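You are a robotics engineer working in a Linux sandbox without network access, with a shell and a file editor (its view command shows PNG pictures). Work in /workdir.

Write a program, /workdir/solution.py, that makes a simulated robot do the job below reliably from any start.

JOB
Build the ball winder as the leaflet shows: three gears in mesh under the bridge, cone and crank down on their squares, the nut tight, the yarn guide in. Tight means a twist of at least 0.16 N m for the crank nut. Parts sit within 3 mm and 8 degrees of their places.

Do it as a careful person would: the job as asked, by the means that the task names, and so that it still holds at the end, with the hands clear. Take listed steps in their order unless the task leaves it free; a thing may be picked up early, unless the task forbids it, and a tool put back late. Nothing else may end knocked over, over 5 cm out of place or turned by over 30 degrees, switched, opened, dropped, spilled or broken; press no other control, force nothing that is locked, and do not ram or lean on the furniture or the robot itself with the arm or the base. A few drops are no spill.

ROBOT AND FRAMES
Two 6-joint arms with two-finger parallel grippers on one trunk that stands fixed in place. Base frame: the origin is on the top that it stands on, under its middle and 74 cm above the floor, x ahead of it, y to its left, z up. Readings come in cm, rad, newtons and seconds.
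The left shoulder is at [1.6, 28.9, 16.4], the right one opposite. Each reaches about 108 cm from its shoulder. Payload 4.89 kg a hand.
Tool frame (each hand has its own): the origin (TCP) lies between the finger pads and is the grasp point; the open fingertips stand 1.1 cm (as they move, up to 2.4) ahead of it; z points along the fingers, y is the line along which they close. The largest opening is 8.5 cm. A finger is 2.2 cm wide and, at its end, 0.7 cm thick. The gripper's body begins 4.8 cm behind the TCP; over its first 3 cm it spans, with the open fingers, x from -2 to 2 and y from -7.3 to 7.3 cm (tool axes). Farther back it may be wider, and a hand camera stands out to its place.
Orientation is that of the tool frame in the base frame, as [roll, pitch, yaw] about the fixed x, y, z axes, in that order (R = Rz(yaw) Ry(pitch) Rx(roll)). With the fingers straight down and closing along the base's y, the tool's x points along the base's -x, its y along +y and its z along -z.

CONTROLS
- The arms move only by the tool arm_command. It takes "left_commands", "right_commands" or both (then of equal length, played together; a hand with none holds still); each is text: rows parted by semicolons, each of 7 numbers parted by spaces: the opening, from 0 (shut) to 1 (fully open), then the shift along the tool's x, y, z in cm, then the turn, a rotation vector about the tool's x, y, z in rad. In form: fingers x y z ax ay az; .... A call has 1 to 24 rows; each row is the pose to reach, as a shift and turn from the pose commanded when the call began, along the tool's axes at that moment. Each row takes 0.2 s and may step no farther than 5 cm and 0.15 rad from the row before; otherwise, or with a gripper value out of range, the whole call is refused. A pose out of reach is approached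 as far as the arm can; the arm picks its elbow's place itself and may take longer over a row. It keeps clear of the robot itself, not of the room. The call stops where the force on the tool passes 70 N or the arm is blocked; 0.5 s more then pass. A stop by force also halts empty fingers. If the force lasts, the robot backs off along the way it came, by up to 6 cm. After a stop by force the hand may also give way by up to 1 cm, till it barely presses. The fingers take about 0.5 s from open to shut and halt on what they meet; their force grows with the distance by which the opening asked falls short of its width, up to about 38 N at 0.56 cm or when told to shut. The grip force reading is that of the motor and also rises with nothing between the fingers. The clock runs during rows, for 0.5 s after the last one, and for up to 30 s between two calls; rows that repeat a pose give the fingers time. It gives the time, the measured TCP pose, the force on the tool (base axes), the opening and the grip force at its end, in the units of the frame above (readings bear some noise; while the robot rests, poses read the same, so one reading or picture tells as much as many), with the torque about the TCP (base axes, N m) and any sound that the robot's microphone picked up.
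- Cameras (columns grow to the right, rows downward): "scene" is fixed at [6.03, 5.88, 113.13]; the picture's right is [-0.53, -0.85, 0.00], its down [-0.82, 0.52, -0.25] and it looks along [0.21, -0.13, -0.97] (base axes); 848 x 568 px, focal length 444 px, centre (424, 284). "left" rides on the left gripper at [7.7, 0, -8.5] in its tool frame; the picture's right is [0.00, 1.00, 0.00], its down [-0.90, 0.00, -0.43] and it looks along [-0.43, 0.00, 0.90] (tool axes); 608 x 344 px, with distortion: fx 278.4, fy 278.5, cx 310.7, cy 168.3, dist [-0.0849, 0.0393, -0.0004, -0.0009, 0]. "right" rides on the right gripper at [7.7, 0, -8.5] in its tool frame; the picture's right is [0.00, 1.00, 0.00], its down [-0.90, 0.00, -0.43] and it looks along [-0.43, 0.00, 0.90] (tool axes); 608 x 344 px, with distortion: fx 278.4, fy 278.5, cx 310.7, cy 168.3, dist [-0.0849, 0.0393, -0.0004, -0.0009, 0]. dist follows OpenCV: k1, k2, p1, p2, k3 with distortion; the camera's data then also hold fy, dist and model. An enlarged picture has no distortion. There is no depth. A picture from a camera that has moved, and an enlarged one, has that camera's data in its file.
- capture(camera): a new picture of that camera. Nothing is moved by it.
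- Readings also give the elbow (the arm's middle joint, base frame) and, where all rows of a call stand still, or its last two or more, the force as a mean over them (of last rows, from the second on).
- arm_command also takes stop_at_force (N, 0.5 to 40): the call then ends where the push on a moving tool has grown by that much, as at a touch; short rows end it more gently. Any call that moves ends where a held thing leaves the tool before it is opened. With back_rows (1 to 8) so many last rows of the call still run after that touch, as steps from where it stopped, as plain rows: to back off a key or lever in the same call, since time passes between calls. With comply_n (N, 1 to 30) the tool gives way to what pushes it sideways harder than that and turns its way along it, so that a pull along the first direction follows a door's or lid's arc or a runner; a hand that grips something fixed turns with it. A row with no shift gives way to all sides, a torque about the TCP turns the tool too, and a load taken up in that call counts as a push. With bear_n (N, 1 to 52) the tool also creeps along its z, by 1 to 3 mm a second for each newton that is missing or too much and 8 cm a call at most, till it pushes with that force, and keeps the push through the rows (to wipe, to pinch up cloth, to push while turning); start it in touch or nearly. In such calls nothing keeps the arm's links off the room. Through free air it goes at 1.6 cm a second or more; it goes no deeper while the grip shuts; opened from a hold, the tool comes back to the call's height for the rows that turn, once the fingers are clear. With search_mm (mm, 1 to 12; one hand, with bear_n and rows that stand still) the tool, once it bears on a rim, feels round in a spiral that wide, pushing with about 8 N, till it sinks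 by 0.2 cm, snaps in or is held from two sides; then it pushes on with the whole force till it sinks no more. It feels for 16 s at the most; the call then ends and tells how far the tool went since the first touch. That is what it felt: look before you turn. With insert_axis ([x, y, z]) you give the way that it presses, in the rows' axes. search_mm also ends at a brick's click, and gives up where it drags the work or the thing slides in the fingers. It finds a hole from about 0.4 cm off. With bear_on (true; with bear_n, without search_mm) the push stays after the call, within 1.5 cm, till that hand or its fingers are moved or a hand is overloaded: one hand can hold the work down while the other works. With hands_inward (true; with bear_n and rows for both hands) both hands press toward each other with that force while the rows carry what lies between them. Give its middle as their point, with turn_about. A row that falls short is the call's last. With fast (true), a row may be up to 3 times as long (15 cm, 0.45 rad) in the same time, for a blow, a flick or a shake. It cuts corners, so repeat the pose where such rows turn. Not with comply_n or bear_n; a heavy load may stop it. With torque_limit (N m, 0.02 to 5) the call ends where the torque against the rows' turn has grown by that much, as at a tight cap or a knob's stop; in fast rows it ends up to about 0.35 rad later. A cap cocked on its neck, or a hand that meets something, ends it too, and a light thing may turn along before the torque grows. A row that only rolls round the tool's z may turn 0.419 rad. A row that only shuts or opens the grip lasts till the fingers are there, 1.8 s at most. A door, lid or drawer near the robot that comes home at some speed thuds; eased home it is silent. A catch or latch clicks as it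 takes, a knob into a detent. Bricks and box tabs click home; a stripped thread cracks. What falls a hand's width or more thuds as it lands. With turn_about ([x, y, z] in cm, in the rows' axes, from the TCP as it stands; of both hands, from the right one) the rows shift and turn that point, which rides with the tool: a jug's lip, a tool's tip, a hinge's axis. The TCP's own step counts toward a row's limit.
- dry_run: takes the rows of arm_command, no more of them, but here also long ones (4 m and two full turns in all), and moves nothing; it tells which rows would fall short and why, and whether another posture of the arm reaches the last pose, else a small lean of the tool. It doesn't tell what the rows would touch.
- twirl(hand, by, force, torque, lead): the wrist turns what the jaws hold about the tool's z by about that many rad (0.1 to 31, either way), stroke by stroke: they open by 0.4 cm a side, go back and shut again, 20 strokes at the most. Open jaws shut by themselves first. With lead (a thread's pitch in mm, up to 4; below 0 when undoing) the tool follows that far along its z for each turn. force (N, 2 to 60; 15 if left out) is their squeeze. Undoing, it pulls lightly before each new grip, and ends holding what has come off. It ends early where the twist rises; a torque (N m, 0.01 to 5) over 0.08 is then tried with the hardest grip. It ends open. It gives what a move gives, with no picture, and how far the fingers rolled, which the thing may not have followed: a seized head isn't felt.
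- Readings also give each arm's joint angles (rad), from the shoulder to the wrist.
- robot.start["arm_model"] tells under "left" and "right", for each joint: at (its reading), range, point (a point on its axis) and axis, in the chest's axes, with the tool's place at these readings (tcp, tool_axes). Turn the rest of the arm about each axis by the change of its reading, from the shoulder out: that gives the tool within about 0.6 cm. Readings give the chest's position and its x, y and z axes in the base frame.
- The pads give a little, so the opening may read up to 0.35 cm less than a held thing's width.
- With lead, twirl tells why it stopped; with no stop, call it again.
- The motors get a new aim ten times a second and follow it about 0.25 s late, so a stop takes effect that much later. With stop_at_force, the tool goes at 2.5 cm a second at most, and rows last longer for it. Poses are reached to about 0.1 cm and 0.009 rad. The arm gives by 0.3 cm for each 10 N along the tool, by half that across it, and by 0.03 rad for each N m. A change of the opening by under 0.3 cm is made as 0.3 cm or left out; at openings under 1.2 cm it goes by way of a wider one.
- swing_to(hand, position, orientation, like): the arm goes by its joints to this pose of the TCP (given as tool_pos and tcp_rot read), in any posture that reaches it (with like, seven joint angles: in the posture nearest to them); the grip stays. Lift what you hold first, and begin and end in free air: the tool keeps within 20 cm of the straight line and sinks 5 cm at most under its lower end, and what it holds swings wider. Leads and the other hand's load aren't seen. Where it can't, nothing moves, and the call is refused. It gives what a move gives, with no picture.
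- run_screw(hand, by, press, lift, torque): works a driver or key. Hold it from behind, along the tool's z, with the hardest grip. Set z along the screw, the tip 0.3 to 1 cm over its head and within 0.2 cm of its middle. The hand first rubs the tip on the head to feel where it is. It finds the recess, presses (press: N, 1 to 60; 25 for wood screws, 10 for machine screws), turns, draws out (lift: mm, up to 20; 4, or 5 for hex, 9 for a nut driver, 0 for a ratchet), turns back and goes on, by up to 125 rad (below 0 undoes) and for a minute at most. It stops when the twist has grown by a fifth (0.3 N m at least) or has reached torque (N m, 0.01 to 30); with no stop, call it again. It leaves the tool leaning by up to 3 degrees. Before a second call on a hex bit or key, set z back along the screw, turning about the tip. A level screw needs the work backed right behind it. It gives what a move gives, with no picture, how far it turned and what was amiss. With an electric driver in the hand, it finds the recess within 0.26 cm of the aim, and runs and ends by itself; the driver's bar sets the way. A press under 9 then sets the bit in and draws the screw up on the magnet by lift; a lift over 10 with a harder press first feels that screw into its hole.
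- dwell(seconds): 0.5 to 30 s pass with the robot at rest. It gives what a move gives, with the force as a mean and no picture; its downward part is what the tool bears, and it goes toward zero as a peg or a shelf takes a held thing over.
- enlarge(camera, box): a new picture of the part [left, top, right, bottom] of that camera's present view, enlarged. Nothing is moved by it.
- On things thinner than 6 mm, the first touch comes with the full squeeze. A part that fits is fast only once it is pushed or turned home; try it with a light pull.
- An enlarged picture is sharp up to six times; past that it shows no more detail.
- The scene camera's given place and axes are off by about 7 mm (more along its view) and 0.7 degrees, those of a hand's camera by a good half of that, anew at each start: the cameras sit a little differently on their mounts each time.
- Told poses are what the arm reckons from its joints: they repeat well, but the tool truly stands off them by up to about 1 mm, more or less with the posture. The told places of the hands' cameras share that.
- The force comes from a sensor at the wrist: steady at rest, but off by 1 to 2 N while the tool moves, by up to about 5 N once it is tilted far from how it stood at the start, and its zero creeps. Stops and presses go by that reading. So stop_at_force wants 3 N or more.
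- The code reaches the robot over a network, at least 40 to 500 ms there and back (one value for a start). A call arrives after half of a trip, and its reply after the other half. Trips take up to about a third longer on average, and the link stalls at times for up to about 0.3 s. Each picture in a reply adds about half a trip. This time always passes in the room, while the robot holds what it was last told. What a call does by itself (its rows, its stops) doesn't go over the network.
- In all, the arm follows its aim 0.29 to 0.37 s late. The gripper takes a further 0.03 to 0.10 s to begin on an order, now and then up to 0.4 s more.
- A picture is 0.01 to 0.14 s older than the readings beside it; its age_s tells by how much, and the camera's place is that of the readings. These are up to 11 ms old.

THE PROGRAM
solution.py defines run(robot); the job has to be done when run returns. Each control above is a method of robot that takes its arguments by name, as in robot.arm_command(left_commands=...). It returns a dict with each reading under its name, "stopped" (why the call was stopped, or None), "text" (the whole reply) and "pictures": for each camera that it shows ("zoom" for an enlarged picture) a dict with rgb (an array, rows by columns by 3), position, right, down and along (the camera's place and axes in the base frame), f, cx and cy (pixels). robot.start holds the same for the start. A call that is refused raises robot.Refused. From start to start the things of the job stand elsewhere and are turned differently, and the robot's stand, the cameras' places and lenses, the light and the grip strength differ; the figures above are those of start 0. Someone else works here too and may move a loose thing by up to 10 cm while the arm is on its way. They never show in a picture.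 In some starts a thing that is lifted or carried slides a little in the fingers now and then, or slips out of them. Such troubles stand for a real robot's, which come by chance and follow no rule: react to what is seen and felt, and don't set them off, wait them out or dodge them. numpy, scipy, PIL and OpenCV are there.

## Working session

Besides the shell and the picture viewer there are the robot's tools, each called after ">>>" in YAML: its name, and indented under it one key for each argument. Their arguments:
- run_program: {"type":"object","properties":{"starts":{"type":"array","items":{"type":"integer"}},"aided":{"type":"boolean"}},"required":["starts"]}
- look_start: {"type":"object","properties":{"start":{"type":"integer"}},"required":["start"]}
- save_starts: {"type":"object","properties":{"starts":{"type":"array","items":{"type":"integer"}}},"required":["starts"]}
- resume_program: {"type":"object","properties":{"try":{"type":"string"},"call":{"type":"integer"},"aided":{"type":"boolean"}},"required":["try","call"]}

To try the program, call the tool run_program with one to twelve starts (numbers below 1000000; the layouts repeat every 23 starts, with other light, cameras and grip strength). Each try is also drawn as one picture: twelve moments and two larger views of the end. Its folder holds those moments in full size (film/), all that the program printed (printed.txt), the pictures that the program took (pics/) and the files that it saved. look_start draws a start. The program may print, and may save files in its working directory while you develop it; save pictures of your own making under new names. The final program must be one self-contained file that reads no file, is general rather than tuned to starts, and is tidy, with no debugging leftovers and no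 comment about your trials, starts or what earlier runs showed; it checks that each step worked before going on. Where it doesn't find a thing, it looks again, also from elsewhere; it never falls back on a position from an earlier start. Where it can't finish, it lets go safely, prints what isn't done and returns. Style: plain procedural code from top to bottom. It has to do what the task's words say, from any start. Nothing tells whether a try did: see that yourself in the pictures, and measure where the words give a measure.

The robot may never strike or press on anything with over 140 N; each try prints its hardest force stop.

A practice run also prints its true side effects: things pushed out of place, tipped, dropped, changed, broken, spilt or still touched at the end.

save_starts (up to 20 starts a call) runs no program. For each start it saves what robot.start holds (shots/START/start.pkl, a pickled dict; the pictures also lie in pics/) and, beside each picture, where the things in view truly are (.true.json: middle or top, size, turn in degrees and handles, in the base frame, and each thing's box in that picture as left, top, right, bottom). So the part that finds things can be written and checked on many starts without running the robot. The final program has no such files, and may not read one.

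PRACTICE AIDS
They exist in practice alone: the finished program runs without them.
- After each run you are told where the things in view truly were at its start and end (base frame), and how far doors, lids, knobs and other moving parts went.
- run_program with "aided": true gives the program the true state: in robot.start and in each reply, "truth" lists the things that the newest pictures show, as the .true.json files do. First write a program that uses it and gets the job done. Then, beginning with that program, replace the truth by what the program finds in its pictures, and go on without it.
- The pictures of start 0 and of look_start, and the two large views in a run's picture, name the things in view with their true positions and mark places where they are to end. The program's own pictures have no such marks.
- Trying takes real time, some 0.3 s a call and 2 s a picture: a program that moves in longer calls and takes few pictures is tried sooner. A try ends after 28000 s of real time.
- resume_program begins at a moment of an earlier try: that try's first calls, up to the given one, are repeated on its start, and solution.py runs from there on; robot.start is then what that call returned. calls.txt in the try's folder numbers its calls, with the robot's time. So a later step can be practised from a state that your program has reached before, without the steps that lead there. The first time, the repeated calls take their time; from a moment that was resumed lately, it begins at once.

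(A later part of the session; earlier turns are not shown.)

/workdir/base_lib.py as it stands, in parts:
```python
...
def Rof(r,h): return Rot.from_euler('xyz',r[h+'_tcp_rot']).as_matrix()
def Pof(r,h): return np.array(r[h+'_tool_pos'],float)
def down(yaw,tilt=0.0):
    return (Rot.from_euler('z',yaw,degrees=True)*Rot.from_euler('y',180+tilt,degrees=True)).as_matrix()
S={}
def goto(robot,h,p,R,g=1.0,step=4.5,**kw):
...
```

View /workdir/v/a.png

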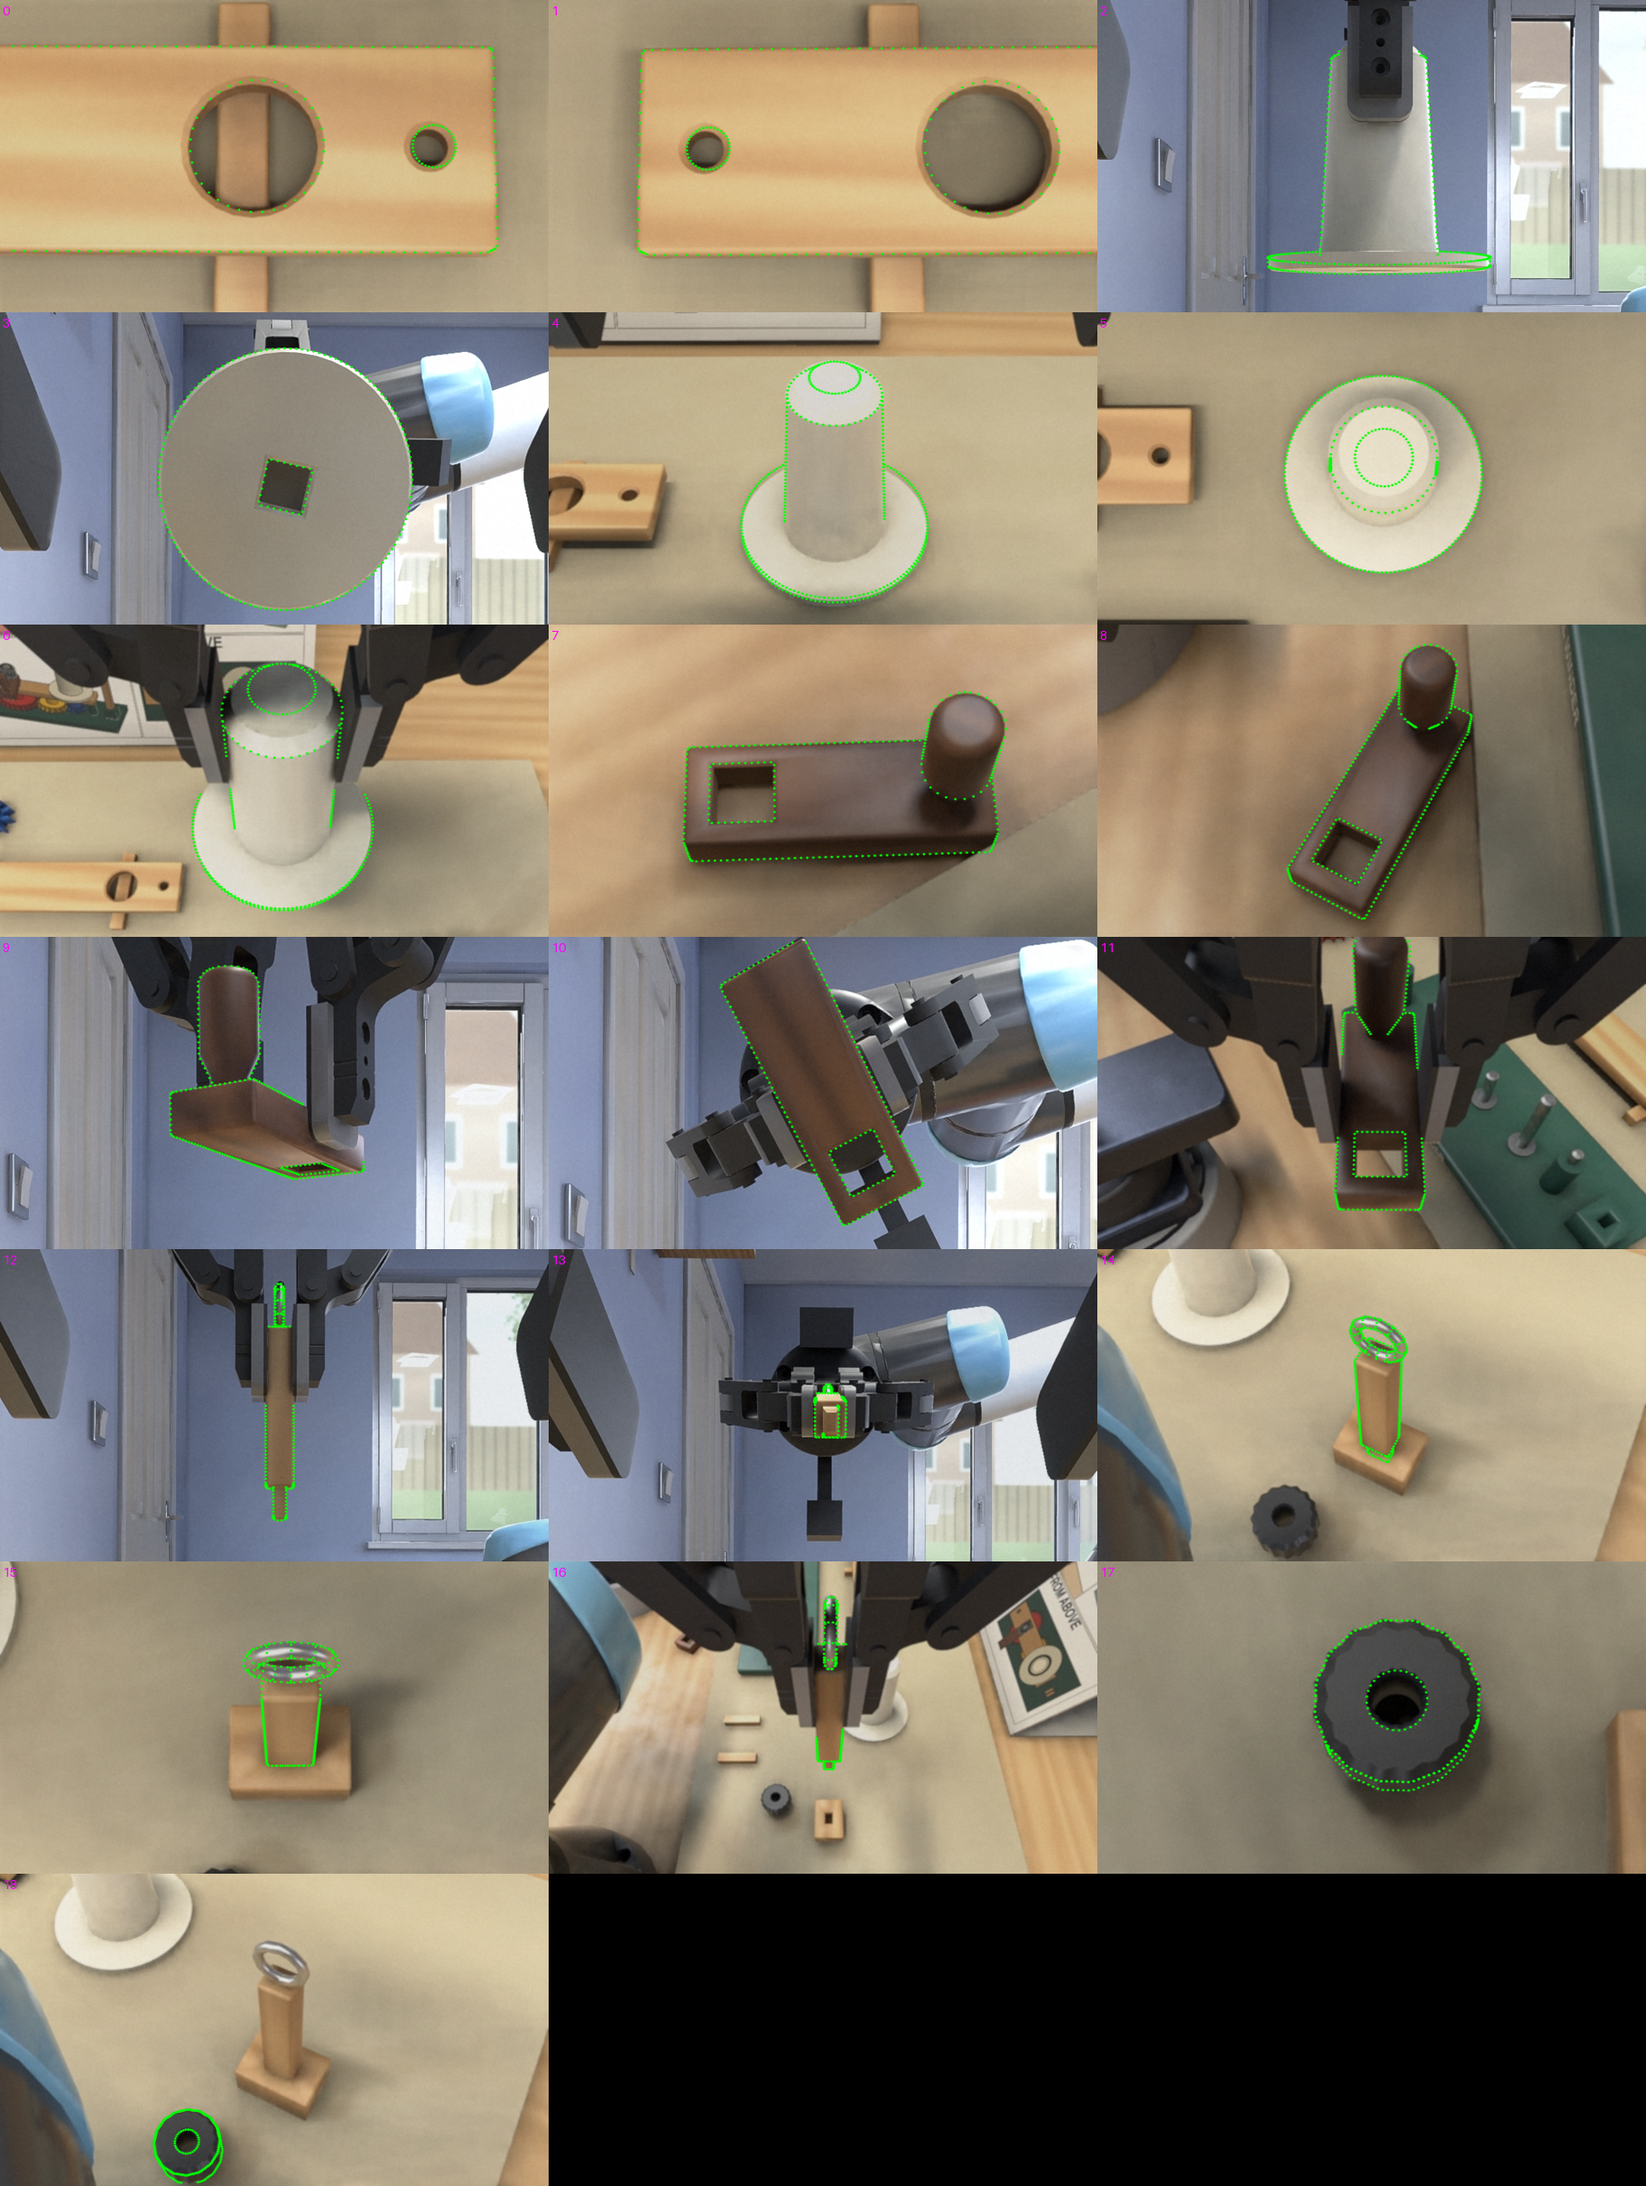

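```bash
cd /workdir; cat > e5.py <<'E'
def T4(p,R):
    T=np.eye(4); T[:3,:3]=R; T[:3,3]=p; return T
A={}
def rel(robot,h,steps,g=1.0,tag='',**kw):
    rows=';'.join(' '.join('%.5f'%v for v in [g,*s]) for s in steps)
    S['r']=r=robot.arm_command(**{h+'_commands':rows},**kw)
    s=np.array(steps[-1],float); A[h]=A[h]@T4(s[:3],Rot.from_rotvec(s[3:]).as_matrix())
    E=np.linalg.inv(A[h])@T4(Pof(r,h),Rof(r,h))
    print(tag,np.round(s,3).tolist(),len(steps),kw or '','err',np.round(E[:3,3],2).tolist(),np.round(Rot.from_matrix(E[:3,:3]).as_rotvec(),3).tolist(),r[h+'_ft_force'],r['time'],r['stopped'] or '')
def line(v,n): return [np.array(v,float)*k/n for k in range(1,n+1)]
def run(robot):
    S['r']=robot.start; h='right'
    A[h]=T4(Pof(S['r'],h),Rof(S['r'],h))
    rel(robot,h,line([30,20,15,0,0,0],10))
    for k in range(8): rel(robot,h,[[0.03,0,0,0,0,0]])
    for d in (0.1,0.2,0.5,2):
        for ax in range(3):
            for sg in (1,-1):
                v=np.zeros(6); v[ax]=d*sg; rel(robot,h,[v])
    for d in (0.004,0.004,0.004,-0.012,0.03,-0.03): rel(robot,h,[[0,0,0,d,0,0]])
    for sg in (1,-1): rel(robot,h,[[0,0,2*sg,0,0,0]]*4)
    for sg in (1,-1): rel(robot,h,line([0,0,2*sg,0,0,0],4),stop_at_force=10)
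    for sg in (1,-1): rel(robot,h,line([0,0,0,0,0,1.5*sg],4))
    for k in range(3): rel(robot,h,[[0,0,0,0,0,0]])
    # touch the board with shut fingers
    goto(robot,h,[22.7-8,-20,6],down(0),0); goto(robot,h,[25,-20,5],down(0),0); A[h]=T4(Pof(S['r'],h),Rof(S['r'],h))
    rel(robot,h,line([0,0,2.5,0,0,0],12),0,stop_at_force=5); print(S['r']['text'])
    rel(robot,h,[[0,0,0,0,0,0]]*5,0,bear_n=10); print(Pof(S['r'],h),S['r']['text'][-300:])
    rel(robot,h,[[0,0,0.3,0,0,0]]*3,0); print(Pof(S['r'],h))
    goto(robot,h,[25,-20,3.9],down(0),0); print(Pof(S['r'],h))
    A[h]=T4(Pof(S['r'],h),Rof(S['r'],h))
    # lean lightly on the end of the base plate
    rel(robot,h,line([0,3.5,0,0,0,0],14),0,stop_at_force=10); print(Pof(S['r'],h))
    goto(robot,h,[25,-20,15],down(0),0)
E
cat base_lib.py e5.py > solution.py
```

```text
(no output)
```

>>> run_program:
  starts: [1]
  aided: true

```text
start 1: the program ran to its end; ended at 69 s after 56 calls; force stops 0; side effects: none; picture: runs/008_start1/film.png
truly, at the start (base frame, cm): large gear middle [23.3, 23.1, 3.3], turned -158.0 degrees; idler gear middle [34.2, 34.5, 2.1], turned -52.0 degrees; small gear middle [40.3, 3.4, 3.3], turned -161.0 degrees; gear bridge middle [34.2, -3.0, 2.2], turned -90.0 degrees; winding cone middle [33.6, -21.2, 4.9], turned -78.0 degrees; winder crank middle [11.8, -7.8, 2.2], turned 62.0 degrees; yarn guide middle [28.7, -34.0, 6.5], turned -90.0 degrees; crank nut middle [23.7, -32.0, 1.9], turned 77.0 degrees; ball winder leaflet middle [58.5, -3.0, 13.3], turned -90.0 degrees; winder project board middle [30.7, -3.0, 1.4], turned -90.0 degrees
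truly, at the end (base frame, cm): large gear middle [23.3, 23.1, 3.3], turned -158.0 degrees; idler gear middle [34.2, 34.5, 2.1], turned -52.0 degrees; small gear middle [40.3, 3.4, 3.3], turned -161.0 degrees; gear bridge middle [34.2, -2.9, 2.2], turned -90.0 degrees; winding cone middle [33.6, -21.2, 4.9], turned -78.0 degrees; winder crank middle [11.8, -7.8, 2.2], turned 62.0 degrees; yarn guide middle [28.7, -34.0, 6.5], turned -90.0 degrees; crank nut middle [23.7, -32.0, 1.9], turned 77.0 degrees; winder base middle [22.7, -2.8, 4.7], turned -90.0 degrees; winder project board middle [30.7, -3.0, 1.4], turned -90.0 degrees; ball winder leaflet middle [58.5, -3.0, 13.3], turned -90.0 degrees
 0.0, 0.0, 0.0, -1.5] 4  err [0.05, -0.04, 0.01] [0.0, -0.002, -0.004] [-0.1, 0.0, 0.4] 50.2 
 [0.0, 0.0, 0.0, 0.0, 0.0, 0.0] 1  err [0.05, -0.04, 0.01] [0.001, -0.002, 0.0] [-0.1, 0.1, 0.5] 51.2 
 [0.0, 0.0, 0.0, 0.0, 0.0, 0.0] 1  err [0.05, -0.04, 0.01] [0.001, -0.002, 0.002] [-0.1, 0.2, 0.3] 52.2 
 [0.0, 0.0, 0.0, 0.0, 0.0, 0.0] 1  err [0.06, -0.04, 0.01] [0.001, -0.002, 0.002] [-0.1, 0.2, 0.1] 53.2 
 [0.0, 0.0, 2.5, 0.0, 0.0, 0.0] 12 {'stop_at_force': 5} err [-0.02, 0.04, -0.84] [-0.001, -0.004, -0.0] [0.3, 0.3, 1.3] 59.5 stopped in row 10 (right hand): the force on the tool changed by as much as was asked; the commanded pose now lies on the row's line, as far along as the tool got
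time: 59.5
left_tool_pos: [54.55, 12.97, 32.55]
left_tcp_rot: [3.141, 0.0, 3.141]
left_ft_force: [-0.1, -0.2, -0.1]
left_moment: [0.02, -0.02, 0.0]
left_width: 8.51
left_grasp_force: 0.0
left_joint angles: [0.3, 0.138, 0.0, 1.478, 1.616, 1.571, 0.3]
left_elbow: [11.39, 39.59, 58.49]
right_tool_pos: [25.03, -20.03, 3.28]
right_tcp_rot: [3.141, -0.003, 3.14]
right_ft_force: [0.3, 0.3, 1.3]
right_moment: [-0.04, 0.02, 0.01]
right_width: 0.0
right_grasp_force: 30.2
right_joint angles: [0.377, -0.211, 0.0, 2.67, 2.457, 1.571, 0.379]
right_elbow: [-2.5, -44.62, 58.0]
right joints allow a turn about the tool's z of: [2.618, -3.316]
chest position: [-0.0, 0.01, 16.41]
chest axes: [[1.0, 0.0, 0.0], [0.0, 1.0, 0.0], [0.0, 0.0, 1.0]]
stopped in row 10 (right hand): the force on the tool changed by as much as was asked; the commanded pose now lies on the row's line, as far along as the tool got
 [0.0, 0.0, 0.0, 0.0, 0.0, 0.0] 5 {'bear_n': 10} err [-0.01, 0.04, -0.84] [-0.001, -0.005, -0.0] [-2.3, -1.0, 10.1] 61.3 
[ 25.02 -20.03   3.28] ht_grasp_force: 30.3
right_joint angles: [0.377, -0.209, 0.0, 2.67, 2.459, 1.571, 0.38]
right_elbow: [-2.5, -44.62, 58.0]
right joints allow a turn about the tool's z of: [2.618, -3.316]
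chest position: [-0.0, 0.01, 16.41]
chest axes: [[1.0, 0.0, 0.0001], [0.0, 1.0, -0.0001], [-0.0001, 0.0001, 1.0]]
 [0.0, 0.0, 0.3, 0.0, 0.0, 0.0] 3  err [-0.01, 0.04, -1.13] [0.001, -0.005, 0.0] [-5.1, -2.2, 20.0] 62.7 
[ 25.02 -20.03   3.27]
[ 25.03 -20.03   3.28]
 [0.0, 3.5, 0.0, 0.0, 0.0, 0.0] 14 {'stop_at_force': 10} err [0.06, -0.68, -0.05] [0.006, 0.001, 0.002] [0.0, 0.0, 0.6] 67.2 stopped in row 14 (right hand): the force on the tool changed by as much as was asked; the commanded pose now lies on the row's line, as far along as the tool got
[ 24.97 -17.21   3.33]
```

```bash
cd /workdir; grep -v "^left\|^chest" runs/008*/printed.txt | cut -c1-330 | head -62
```

```text
 [30.0, 20.0, 15.0, 0.0, 0.0, 0.0] 10  err [0.03, -0.0, 0.04] [0.002, 0.0, 0.0] [0.2, 0.0, 0.3] 2.9 
 [0.03, 0.0, 0.0, 0.0, 0.0, 0.0] 1  err [-0.03, -0.01, 0.02] [0.0, 0.0, -0.0] [0.2, 0.0, 0.1] 3.9 
 [0.03, 0.0, 0.0, 0.0, 0.0, 0.0] 1  err [0.06, -0.06, 0.01] [0.0, 0.0, -0.0] [0.1, -0.2, 0.2] 4.9 
 [0.03, 0.0, 0.0, 0.0, 0.0, 0.0] 1  err [0.02, -0.06, 0.01] [0.0, 0.0, -0.0] [0.1, -0.3, 0.0] 5.9 
 [0.03, 0.0, 0.0, 0.0, 0.0, 0.0] 1  err [-0.01, -0.06, 0.01] [0.0, 0.0, -0.0] [0.1, -0.2, -0.1] 6.9 
 [0.03, 0.0, 0.0, 0.0, 0.0, 0.0] 1  err [-0.04, -0.06, 0.01] [0.0, 0.0, -0.0] [-0.1, -0.1, 0.1] 7.9 
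 [0.03, 0.0, 0.0, 0.0, 0.0, 0.0] 1  err [0.02, 0.01, 0.0] [0.0, 0.0, -0.0] [0.3, -0.3, 0.3] 8.9 
 [0.03, 0.0, 0.0, 0.0, 0.0, 0.0] 1  err [-0.01, 0.01, 0.0] [0.0, 0.0, -0.0] [0.3, -0.1, 0.1] 9.9 
 [0.03, 0.0, 0.0, 0.0, 0.0, 0.0] 1  err [-0.04, 0.01, 0.0] [0.0, 0.0, -0.0] [0.4, 0.0, 0.1] 10.8 
 [0.1, 0.0, 0.0, 0.0, 0.0, 0.0] 1  err [-0.05, -0.04, 0.01] [0.0, 0.0, -0.0] [0.3, -0.3, 0.1] 11.8 
 [-0.1, 0.0, 0.0, 0.0, 0.0, 0.0] 1  err [0.05, -0.04, 0.01] [0.0, 0.0, -0.0] [0.2, -0.1, 0.3] 12.8 
 [0.0, 0.1, 0.0, 0.0, 0.0, 0.0] 1  err [-0.0, -0.0, 0.02] [0.0, 0.0, -0.0] [0.4, -0.1, -0.3] 13.8 
 [0.0, -0.1, 0.0, 0.0, 0.0, 0.0] 1  err [-0.04, -0.01, 0.03] [0.0, 0.0, -0.0] [0.0, -0.2, 0.2] 14.8 
 [0.0, 0.0, 0.1, 0.0, 0.0, 0.0] 1  err [0.06, -0.03, 0.03] [0.0, 0.0, -0.0] [0.3, -0.2, 0.0] 15.8 
 [0.0, 0.0, -0.1, 0.0, 0.0, 0.0] 1  err [0.08, -0.05, 0.02] [0.0, 0.0, -0.0] [0.0, -0.1, 0.1] 16.8 
 [0.2, 0.0, 0.0, 0.0, 0.0, 0.0] 1  err [-0.0, 0.04, 0.02] [0.0, 0.0, -0.0] [0.2, 0.1, 0.3] 17.8 
 [-0.2, 0.0, 0.0, 0.0, 0.0, 0.0] 1  err [0.07, -0.02, 0.02] [0.0, 0.0, -0.0] [0.0, 0.6, 0.5] 18.8 
 [0.0, 0.2, 0.0, 0.0, 0.0, 0.0] 1  err [0.04, 0.01, 0.04] [0.0, 0.0, -0.0] [-0.3, -0.1, 0.2] 19.8 
 [0.0, -0.2, 0.0, 0.0, 0.0, 0.0] 1  err [-0.01, -0.0, 0.03] [0.0, 0.0, -0.0] [0.2, 0.3, 0.1] 20.8 
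 [0.0, 0.0, 0.2, 0.0, 0.0, 0.0] 1  err [0.05, -0.04, 0.03] [0.0, 0.0, -0.0] [-0.2, 0.3, 0.6] 21.8 
 [0.0, 0.0, -0.2, 0.0, 0.0, 0.0] 1  err [0.05, -0.03, 0.04] [0.0, 0.0, -0.0] [-0.2, -0.1, 0.0] 22.8 
 [0.5, 0.0, 0.0, 0.0, 0.0, 0.0] 1  err [-0.0, 0.02, 0.05] [0.0, 0.0, -0.0] [0.4, 0.0, 0.2] 23.8 
 [-0.5, 0.0, 0.0, 0.0, 0.0, 0.0] 1  err [0.06, -0.04, 0.07] [0.0, 0.0, -0.0] [-0.2, -0.2, 0.5] 24.8 
 [0.0, 0.5, 0.0, 0.0, 0.0, 0.0] 1  err [-0.0, -0.01, 0.05] [0.0, 0.0, -0.0] [0.0, -0.2, 0.1] 25.8 
 [0.0, -0.5, 0.0, 0.0, 0.0, 0.0] 1  err [0.05, -0.04, 0.01] [0.0, 0.0, -0.0] [0.2, -0.1, 0.7] 26.8 
 [0.0, 0.0, 0.5, 0.0, 0.0, 0.0] 1  err [0.03, -0.04, 0.03] [0.0, 0.0, -0.0] [-0.2, 0.0, 0.4] 27.7 
 [0.0, 0.0, -0.5, 0.0, 0.0, 0.0] 1  err [0.03, -0.03, -0.01] [0.0, 0.0, -0.0] [0.2, -0.1, 0.1] 28.7 
 [2.0, 0.0, 0.0, 0.0, 0.0, 0.0] 1  err [-0.03, -0.05, 0.0] [0.0, -0.002, -0.0] [0.1, 0.2, 0.3] 29.7 
 [-2.0, 0.0, 0.0, 0.0, 0.0, 0.0] 1  err [0.01, -0.04, 0.02] [-0.0, 0.002, 0.0] [-0.1, 0.0, 0.5] 30.7 
 [0.0, 2.0, 0.0, 0.0, 0.0, 0.0] 1  err [0.04, -0.0, 0.02] [0.002, 0.0, 0.0] [0.4, 0.3, 0.0] 31.7 
 [0.0, -2.0, 0.0, 0.0, 0.0, 0.0] 1  err [0.08, 0.02, 0.0] [-0.001, -0.0, 0.0] [0.0, 0.1, 0.6] 32.7 
 [0.0, 0.0, 2.0, 0.0, 0.0, 0.0] 1  err [0.03, -0.07, -0.02] [0.0, 0.0, -0.0] [-0.3, 0.5, 0.4] 33.7 
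 [0.0, 0.0, -2.0, 0.0, 0.0, 0.0] 1  err [-0.02, -0.05, -0.01] [0.0, 0.0, -0.0] [0.0, 0.0, -0.1] 34.7 
 [0.0, 0.0, 0.0, 0.004, 0.0, 0.0] 1  err [-0.03, -0.05, 0.0] [-0.004, -0.0, 0.0] [-0.1, 0.0, 0.1] 35.7 
 [0.0, 0.0, 0.0, 0.004, 0.0, 0.0] 1  err [-0.03, -0.05, 0.0] [0.001, -0.003, -0.001] [0.1, -0.4, 0.3] 36.7 
 [0.0, 0.0, 0.0, 0.004, 0.0, 0.0] 1  err [-0.02, -0.04, 0.0] [-0.003, -0.003, -0.001] [-0.3, -0.4, -0.1] 37.7 
 [0.0, 0.0, 0.0, -0.012, 0.0, 0.0] 1  err [-0.02, -0.04, 0.0] [-0.0, 0.0, -0.001] [-0.3, -0.1, 0.2] 38.7 
 [0.0, 0.0, 0.0, 0.03, 0.0, 0.0] 1  err [-0.02, -0.01, -0.01] [-0.002, -0.002, 0.0] [-0.3, 0.2, 0.1] 39.7 
 [0.0, 0.0, 0.0, -0.03, 0.0, 0.0] 1  err [-0.02, -0.04, 0.01] [0.001, -0.0, 0.0] [-0.2, 0.1, 0.5] 40.6 
 [0.0, 0.0, 2.0, 0.0, 0.0, 0.0] 4  err [0.06, -0.06, -0.04] [0.001, -0.0, 0.0] [-0.4, 0.1, 0.4] 42.2 
 [0.0, 0.0, -2.0, 0.0, 0.0, 0.0] 4  err [0.03, -0.06, 0.0] [0.001, -0.0, 0.0] [-0.3, 0.0, -0.1] 43.8 
 [0.0, 0.0, 2.0, 0.0, 0.0, 0.0] 4 {'stop_at_force': 10} err [0.01, -0.02, -0.01] [0.001, -0.0, 0.0] [-0.3, 0.4, 0.5] 45.4 
 [0.0, 0.0, -2.0, 0.0, 0.0, 0.0] 4 {'stop_at_force': 10} err [0.05, -0.04, -0.02] [0.001, -0.0, 0.0] [-0.1, 0.3, 0.4] 47.0 
 [0.0, 0.0, 0.0, 0.0, 0.0, 1.5] 4  err [-0.05, -0.05, 0.0] [0.002, -0.003, 0.004] [-0.3, -0.2, 0.1] 48.6 
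 [0.0, 0.0, 0.0, 0.0, 0.0, -1.5] 4  err [0.05, -0.04, 0.01] [0.0, -0.002, -0.004] [-0.1, 0.0, 0.4] 50.2 
 [0.0, 0.0, 0.0, 0.0, 0.0, 0.0] 1  err [0.05, -0.04, 0.01] [0.001, -0.002, 0.0] [-0.1, 0.1, 0.5] 51.2 
 [0.0, 0.0, 0.0, 0.0, 0.0, 0.0] 1  err [0.05, -0.04, 0.01] [0.001, -0.002, 0.002] [-0.1, 0.2, 0.3] 52.2 
 [0.0, 0.0, 0.0, 0.0, 0.0, 0.0] 1  err [0.06, -0.04, 0.01] [0.001, -0.002, 0.002] [-0.1, 0.2, 0.1] 53.2 
 [0.0, 0.0, 2.5, 0.0, 0.0, 0.0] 12 {'stop_at_force': 5} err [-0.02, 0.04, -0.84] [-0.001, -0.004, -0.0] [0.3, 0.3, 1.3] 59.5 stopped in row 10 (right hand): the force on the tool changed by as much as was asked; the commanded pose now lies on the row's line, as far along as the tool got
time: 59.5
right_tool_pos: [25.03, -20.03, 3.28]
right_tcp_rot: [3.141, -0.003, 3.14]
right_ft_force: [0.3, 0.3, 1.3]
right_moment: [-0.04, 0.02, 0.01]
right_width: 0.0
right_grasp_force: 30.2
right_joint angles: [0.377, -0.211, 0.0, 2.67, 2.457, 1.571, 0.379]
right_elbow: [-2.5, -44.62, 58.0]
right joints allow a turn about the tool's z of: [2.618, -3.316]
stopped in row 10 (right hand): the force on the tool changed by as much as was asked; the commanded pose now lies on the row's line, as far along as the tool got
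 [0.0, 0.0, 0.0, 0.0, 0.0, 0.0] 5 {'bear_n': 10} err [-0.01, 0.04, -0.84] [-0.001, -0.005, -0.0] [-2.3, -1.0, 10.1] 61.3 
[ 25.02 -20.03   3.28] ht_grasp_force: 30.3
```

```bash
cd /workdir && ls -la . src runs && cat src/a_geom.py && cat src/c_fit.py
```

```text
.:
total 108
drwxr-xr-x  8 agent agent 4096 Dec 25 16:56 .
drwxr-xr-x 22 root  root  4096 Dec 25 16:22 ..
-rw-r--r--  1 agent agent 1102 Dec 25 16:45 base1.pkl
-rw-r--r--  1 agent agent 1920 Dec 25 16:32 base_lib.py
-rw-r--r--  1 agent agent 1838 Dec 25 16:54 cal1.pkl
-rw-r--r--  1 agent agent 4859 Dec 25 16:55 devlib.py
-rw-r--r--  1 agent agent  876 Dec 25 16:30 e1.py
-rw-r--r--  1 agent agent 1956 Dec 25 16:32 e2.py
-rw-r--r--  1 agent agent 2245 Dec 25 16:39 e3.py
-rw-r--r--  1 agent agent 2889 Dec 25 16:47 e4.py
-rw-r--r--  1 agent agent 1972 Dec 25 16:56 e5.py
-rw-r--r--  1 agent agent  831 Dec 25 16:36 mont.py
drwxr-xr-x  2 agent agent 4096 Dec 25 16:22 pics
drwxr-xr-x  8 agent agent 4096 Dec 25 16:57 runs
drwxr-xr-x 25 agent agent 4096 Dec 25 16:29 shots
-rw-r--r--  1 agent agent 3892 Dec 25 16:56 solution.py
drwxr-xr-x  2 agent agent 4096 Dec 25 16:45 src
drwxr-xr-x  3 agent agent 4096 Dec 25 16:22 start0
-rw-r--r--  1 agent agent  913 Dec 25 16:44 t1.py
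-rw-r--r--  1 agent agent 1480 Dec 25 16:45 t2.py
-rw-r--r--  1 agent agent 1765 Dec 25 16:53 t3.py
-rw-r--r--  1 agent agent 2057 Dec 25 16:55 t4.py
-rw-r--r--  1 agent agent 4187 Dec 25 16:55 t5.py
-rw-r--r--  1 agent agent  944 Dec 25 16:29 tab.py
drwxr-xr-x  2 agent agent 4096 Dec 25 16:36 v

runs:
total 32
drwxr-xr-x 8 agent agent 4096 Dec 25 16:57 .
drwxr-xr-x 8 agent agent 4096 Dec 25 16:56 ..
drwxr-xr-x 3 agent agent 4096 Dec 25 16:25 002_start1
drwxr-xr-x 4 agent agent 4096 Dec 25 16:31 004_start1
drwxr-xr-x 4 agent agent 4096 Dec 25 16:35 005_start1
drwxr-xr-x 4 agent agent 4096 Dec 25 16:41 006_start1
drwxr-xr-x 4 agent agent 4096 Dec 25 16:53 007_start1
drwxr-xr-x 4 agent agent 4096 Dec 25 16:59 008_start1

src:
total 24
drwxr-xr-x 2 agent agent 4096 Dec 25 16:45 .
drwxr-xr-x 8 agent agent 4096 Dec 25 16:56 ..
-rw-r--r-- 1 agent agent 5123 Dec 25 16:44 a_geom.py
-rw-r--r-- 1 agent agent 5339 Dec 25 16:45 c_fit.py
import cv2
import numpy as np
from scipy.optimize import minimize
from scipy.spatial import ConvexHull
from scipy.spatial.transform import Rotation

# ---------------------------------------------------------------- poses (4 x 4, cm, degrees)

UP = np.array([0.0, 0.0, 1.0])


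def unit(v):
    return np.asarray(v, float) / max(np.linalg.norm(v), 1e-12)


def pose(place=(0, 0, 0), axes=np.eye(3)):
    T = np.eye(4)
    T[:3, :3], T[:3, 3] = axes, place
    return T


def shift(x=0.0, y=0.0, z=0.0):
    return pose((x, y, z))


def turn(axis, degrees):
    return pose(axes=Rotation.from_rotvec(unit(axis) * np.radians(degrees)).as_matrix())


def spin(degrees):
    return turn(UP, degrees)


def inv(T):
    return pose(-T[:3, :3].T @ T[:3, 3], T[:3, :3].T)


def apply(T, points):
    return np.asarray(points, float) @ T[:3, :3].T + T[:3, 3]


def from_vector(v):
    return pose(v[:3], Rotation.from_rotvec(v[3:6]).as_matrix())


def to_vector(T):
    return np.r_[T[:3, 3], Rotation.from_matrix(T[:3, :3]).as_rotvec()]


def angle_between(a, b):
    return np.degrees(np.arccos(np.clip(unit(a) @ unit(b), -1, 1)))


def tilt_of(T):
    return angle_between(T[:3, 2], UP)


def heading(T):
    return np.degrees(np.arctan2(T[1, 0] - T[0, 1], T[0, 0] + T[1, 1]))


def wrap(degrees, period=360.0):
    return (degrees + period / 2) % period - period / 2


def leaning_to(direction):
    """The shortest turn that brings the z axis into this direction."""
    axis = np.cross(UP, direction)
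    return turn(axis if np.linalg.norm(axis) > 1e-9 else (1, 0, 0), angle_between(UP, direction))


# ---------------------------------------------------------------- shapes

def ring(radius, z, x=0.0, y=0.0, n=36):
    a = np.arange(n) * 2 * np.pi / n
    return np.c_[x + radius * np.cos(a), y + radius * np.sin(a), np.full(n, z)]


def rect(half_x, half_y, z, x=0.0, y=0.0):
    return np.array([[x + a * half_x, y + b * half_y, z] for a, b in ((1, 1), (-1, 1), (-1, -1), (1, -1))])


def lathe(profile, x=0.0, y=0.0, n=36):
    return np.vstack([ring(radius, z, x, y, n) for radius, z in profile])


def block(half_x, half_y, low, high, x=0.0, y=0.0):
    return np.vstack([rect(half_x, half_y, low, x, y), rect(half_x, half_y, high, x, y)])


def rounded(half_x, half_y, low, high, r, x=0.0, y=0.0):
    corners = block(half_x - r, half_y - r, low + r, high - r, x, y)
    ways = np.array([unit(np.array(v) - 1.0) for v in np.ndindex(3, 3, 3) if v != (1, 1, 1)])
    return (corners[:, None] + r * ways).reshape(-1, 3)


def planes_of(points):
    return np.unique(ConvexHull(points).equations.round(6), axis=0)


def make_shape(solids, smooth=(), rims=(), spacing=0.15):
    """Convex solids (smooth ones show no creases) and hole rims, as planes and as points along their edges."""
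    edges, planes = [], []
    for k, points in enumerate([*solids, *smooth]):
        hull = ConvexHull(points)
        planes.append(planes_of(points))
        face, side = np.nonzero(hull.neighbors > np.arange(len(hull.neighbors))[:, None])
        n1, n2 = hull.equations[face, :3], hull.equations[hull.neighbors[face, side], :3]
        a, b = (points[hull.simplices[face, (side + s) % 3]] for s in (1, 2))
        bend = (n1 * n2).sum(1)
        edges.append(np.c_[a, b, n1, n2, (bend < 0.9) & (k < len(solids))][bend < 0.99999])
    for points, normal in rims:
        normals = np.tile(normal, (len(points), 2))
        edges.append(np.c_[points, np.roll(points, 1, 0), normals, np.ones(len(points))])
    edges = np.vstack(edges)
    span = edges[:, 3:6] - edges[:, :3]
    length = np.linalg.norm(span, axis=1)
    count = np.maximum(1, np.round(length / spacing)).astype(int)
    own = np.repeat(np.arange(len(edges)), count)
    part = (np.concatenate([np.arange(c) for c in count]) + 0.5) / count[own]
    corners = np.vstack([*solids, *smooth])
    return dict(point=edges[own, :3] + span[own] * part[:, None], tangent=span[own] / length[own, None],
                n1=edges[own, 6:9], n2=edges[own, 9:12], sharp=edges[own, 12] > 0,
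                weight=np.minimum(1.0, length[own] / count[own] / spacing), planes=planes, corners=corners,
                middle=(corners.min(0) + corners.max(0)) / 2)


def move_planes(T, solids):
    return [planes @ inv(T) for planes in solids]


def crosses(solids, starts, ends):
    """Which of the lines from starts to ends pass through one of the solids."""
    planes = np.vstack(solids).astype(np.float32)
    first = np.cumsum([0] + [len(p) for p in solids[:-1]])
    height = planes[:, :3] @ starts.T.astype(np.float32) + planes[:, 3:]
    rate = planes[:, :3] @ (ends - starts).T.astype(np.float32)
    t = -height / np.where(np.abs(rate) < 1e-9, np.float32(1e-9), rate)
    enter = np.maximum.reduceat(np.where(rate <= -1e-9, t, 0), first)
    leave = np.minimum.reduceat(np.where(rate > -1e-9, t, 1), first)
    return (np.maximum(enter, 0) < np.minimum(leave, 1)).any(0)


def clearance(solids, points):
    """How far each point stays outside all of the solids (below 0: inside one)."""
    return np.min([(points @ p[:, :3].T + p[:, 3]).max(1) for p in solids], axis=0)


# ---------------------------------------------------------------- fitting shapes to pictures

def project(shot, points):
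    q = apply(inv(shot["pose"]), points)
    return q[..., :2] / np.maximum(q[..., 2:], 0.5) * shot["f"] + (shot["cx"], shot["cy"])


def rays(shot, pixels):
    pixels = np.atleast_2d(pixels)
    way = np.c_[(pixels - (shot["cx"], shot["cy"])) / shot["f"], np.ones(len(pixels))] @ shot["pose"][:3, :3].T
    return way / np.linalg.norm(way, axis=1, keepdims=True)


def on_level(shot, pixels, z):
    way, eye = rays(shot, pixels), shot["pose"][:3, 3]
    return eye + way * ((z - eye[2]) / np.minimum(way[:, 2], -1e-3))[:, None]


def in_picture(shot, uv, border=3):
    height, width = shot["rgb"].shape[:2]
    return ((uv > border) & (uv < (width - 1 - border, height - 1 - border))).all(-1)


def sample(image, uv):
    uv = uv.astype(np.float32)
    return cv2.remap(image, uv[..., 0], uv[..., 1], cv2.INTER_LINEAR, borderMode=cv2.BORDER_REPLICATE)


def visible_edges(shape, T, shot, others=()):
    """Edge points of the shape that this picture can show: place, tangent and weight, in the shape's frame."""
    eye = apply(inv(T), shot["pose"][:3, 3])
    look = eye - shape["point"]
    f1, f2 = (look * shape["n1"]).sum(1) > 0, (look * shape["n2"]).sum(1) > 0
    keep = np.nonzero((f1 != f2) | (f1 & shape["sharp"]))[0]
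    keep = keep[in_picture(shot, project(shot, apply(T, shape["point"][keep])))]
    if len(keep):
        lifted = shape["point"][keep] + 0.012 * (shape["n1"][keep] + shape["n2"][keep])
        hiding = shape["planes"] + move_planes(inv(T), [*others, *shot["hiding"]])
        keep = keep[~crosses(hiding, lifted, eye[None])]
    return shape["point"][keep], shape["tangent"][keep], shape["weight"][keep]


def edge_profiles(shot, points, tangents, reach):
    """The change of colour across each edge point, for steps of one pixel out to the reach."""
    uv = project(shot, points)
    along = project(shot, points + 0.01 * tangents) - uv
    along /= np.linalg.norm(along, axis=1, keepdims=True) + 1e-12
    across = np.c_[-along[:, 1], along[:, 0]]
    line = uv[:, None] + np.arange(-reach - 2, reach + 3)[:, None] * across[:, None]
    colour = sum(sample(shot["lab"], line + s * along[:, None]) for s in (-1.5, 0, 1.5)) / 3
    return np.linalg.norm(colour[:, 2:] - colour[:, :-2], axis=2) / 2, across


def match_edges(shot, points, tangents, reach):
    """For each edge point: the way across it, the offset of the picture's edge in pixels, and how clear that is."""
    slope, across = edge_profiles(shot, points, tangents, reach)
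    inner, steps = slope[:, 1:-1], np.arange(-reach, reach + 1)
    peak = (inner >= slope[:, :-2]) & (inner > slope[:, 2:])
    merit = peak * inner / (inner + 4.0) * np.exp(-1.5 * (steps / reach) ** 2)
    k, n = merit.argmax(1), np.arange(len(points))
    a, b, c = slope[n, k], slope[n, k + 1], slope[n, k + 2]
    offset = steps[k] + 0.5 * (a - c) / np.minimum(a - 2 * b + c, -1e-6)
    return across, np.clip(offset, -reach, reach), peak[n, k] * b ** 2 / (b ** 2 + 6.0)


def edge_equations(shot, T, edges, reach, centre):
    """Weighted equations for a small move of the shape (a shift, and a turn about centre), in pixels."""
    points, tangents = apply(T, edges[0]), edges[1] @ T[:3, :3].T
    across, offset, clear = match_edges(shot, points, tangents, reach)
    q = apply(inv(shot["pose"]), points)
    way = np.c_[across, -(across * q[:, :2]).sum(1) / q[:, 2]] * (shot["f"] / q[:, 2:]) @ shot["pose"][:3, :3].T
    weight = np.sqrt(edges[2] * clear / (1 + (offset / (0.35 * reach)) ** 2))
    return np.c_[way, np.cross(points - centre, way)] * weight[:, None], offset * weight


def edge_support(shape, T, shots, others=()):
    """The share of the shape's visible edges that the pictures bear out, from 0 to 1."""
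    found, total = 0.0, 1e-9
    for shot in shots:
        points, tangents, weight = visible_edges(shape, T, shot, others)
        if len(points):
            _, offset, clear = match_edges(shot, apply(T, points), tangents @ T[:3, :3].T, 4)
            found += (weight * clear * np.exp(-(offset / 1.5) ** 2)).sum()
            total += weight.sum()
    return found / total


def moved(T, step, centre):
    return pose(centre) @ from_vector(step) @ pose(-centre) @ T


def fit_edges(shape, T, shots, slack=(0.2, 0.1, 0.05), stiff=(0, 0, 0, 0, 0, 0), others=()):
    """Move the shape until its edges lie on those of the pictures; stiff holds back single ways of moving."""
    gone, stiff = np.zeros(6), np.array(stiff, float)
    for reach_cm in slack:
        edges = [visible_edges(shape, T, shot, others) for shot in shots]
        for _ in range(3):
            centre = apply(T, shape["middle"])
            A, b = [np.diag(stiff), np.diag([8.0] * 3 + [15.0] * 3)], [-stiff * gone, np.zeros(6)]
            for shot, seen in zip(shots, edges):
                if len(seen[0]):
                    reach = max(3, int(reach_cm * shot["f"] / np.linalg.norm(centre - shot["pose"][:3, 3]) + 0.5))
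                    rows, offsets = edge_equations(shot, T, seen, reach, centre)
                    A.append(rows)
                    b.append(offsets)
            step = np.linalg.lstsq(np.vstack(A), np.concatenate(b), rcond=None)[0]
            T, gone = moved(T, step, centre), gone + step
    return T
```

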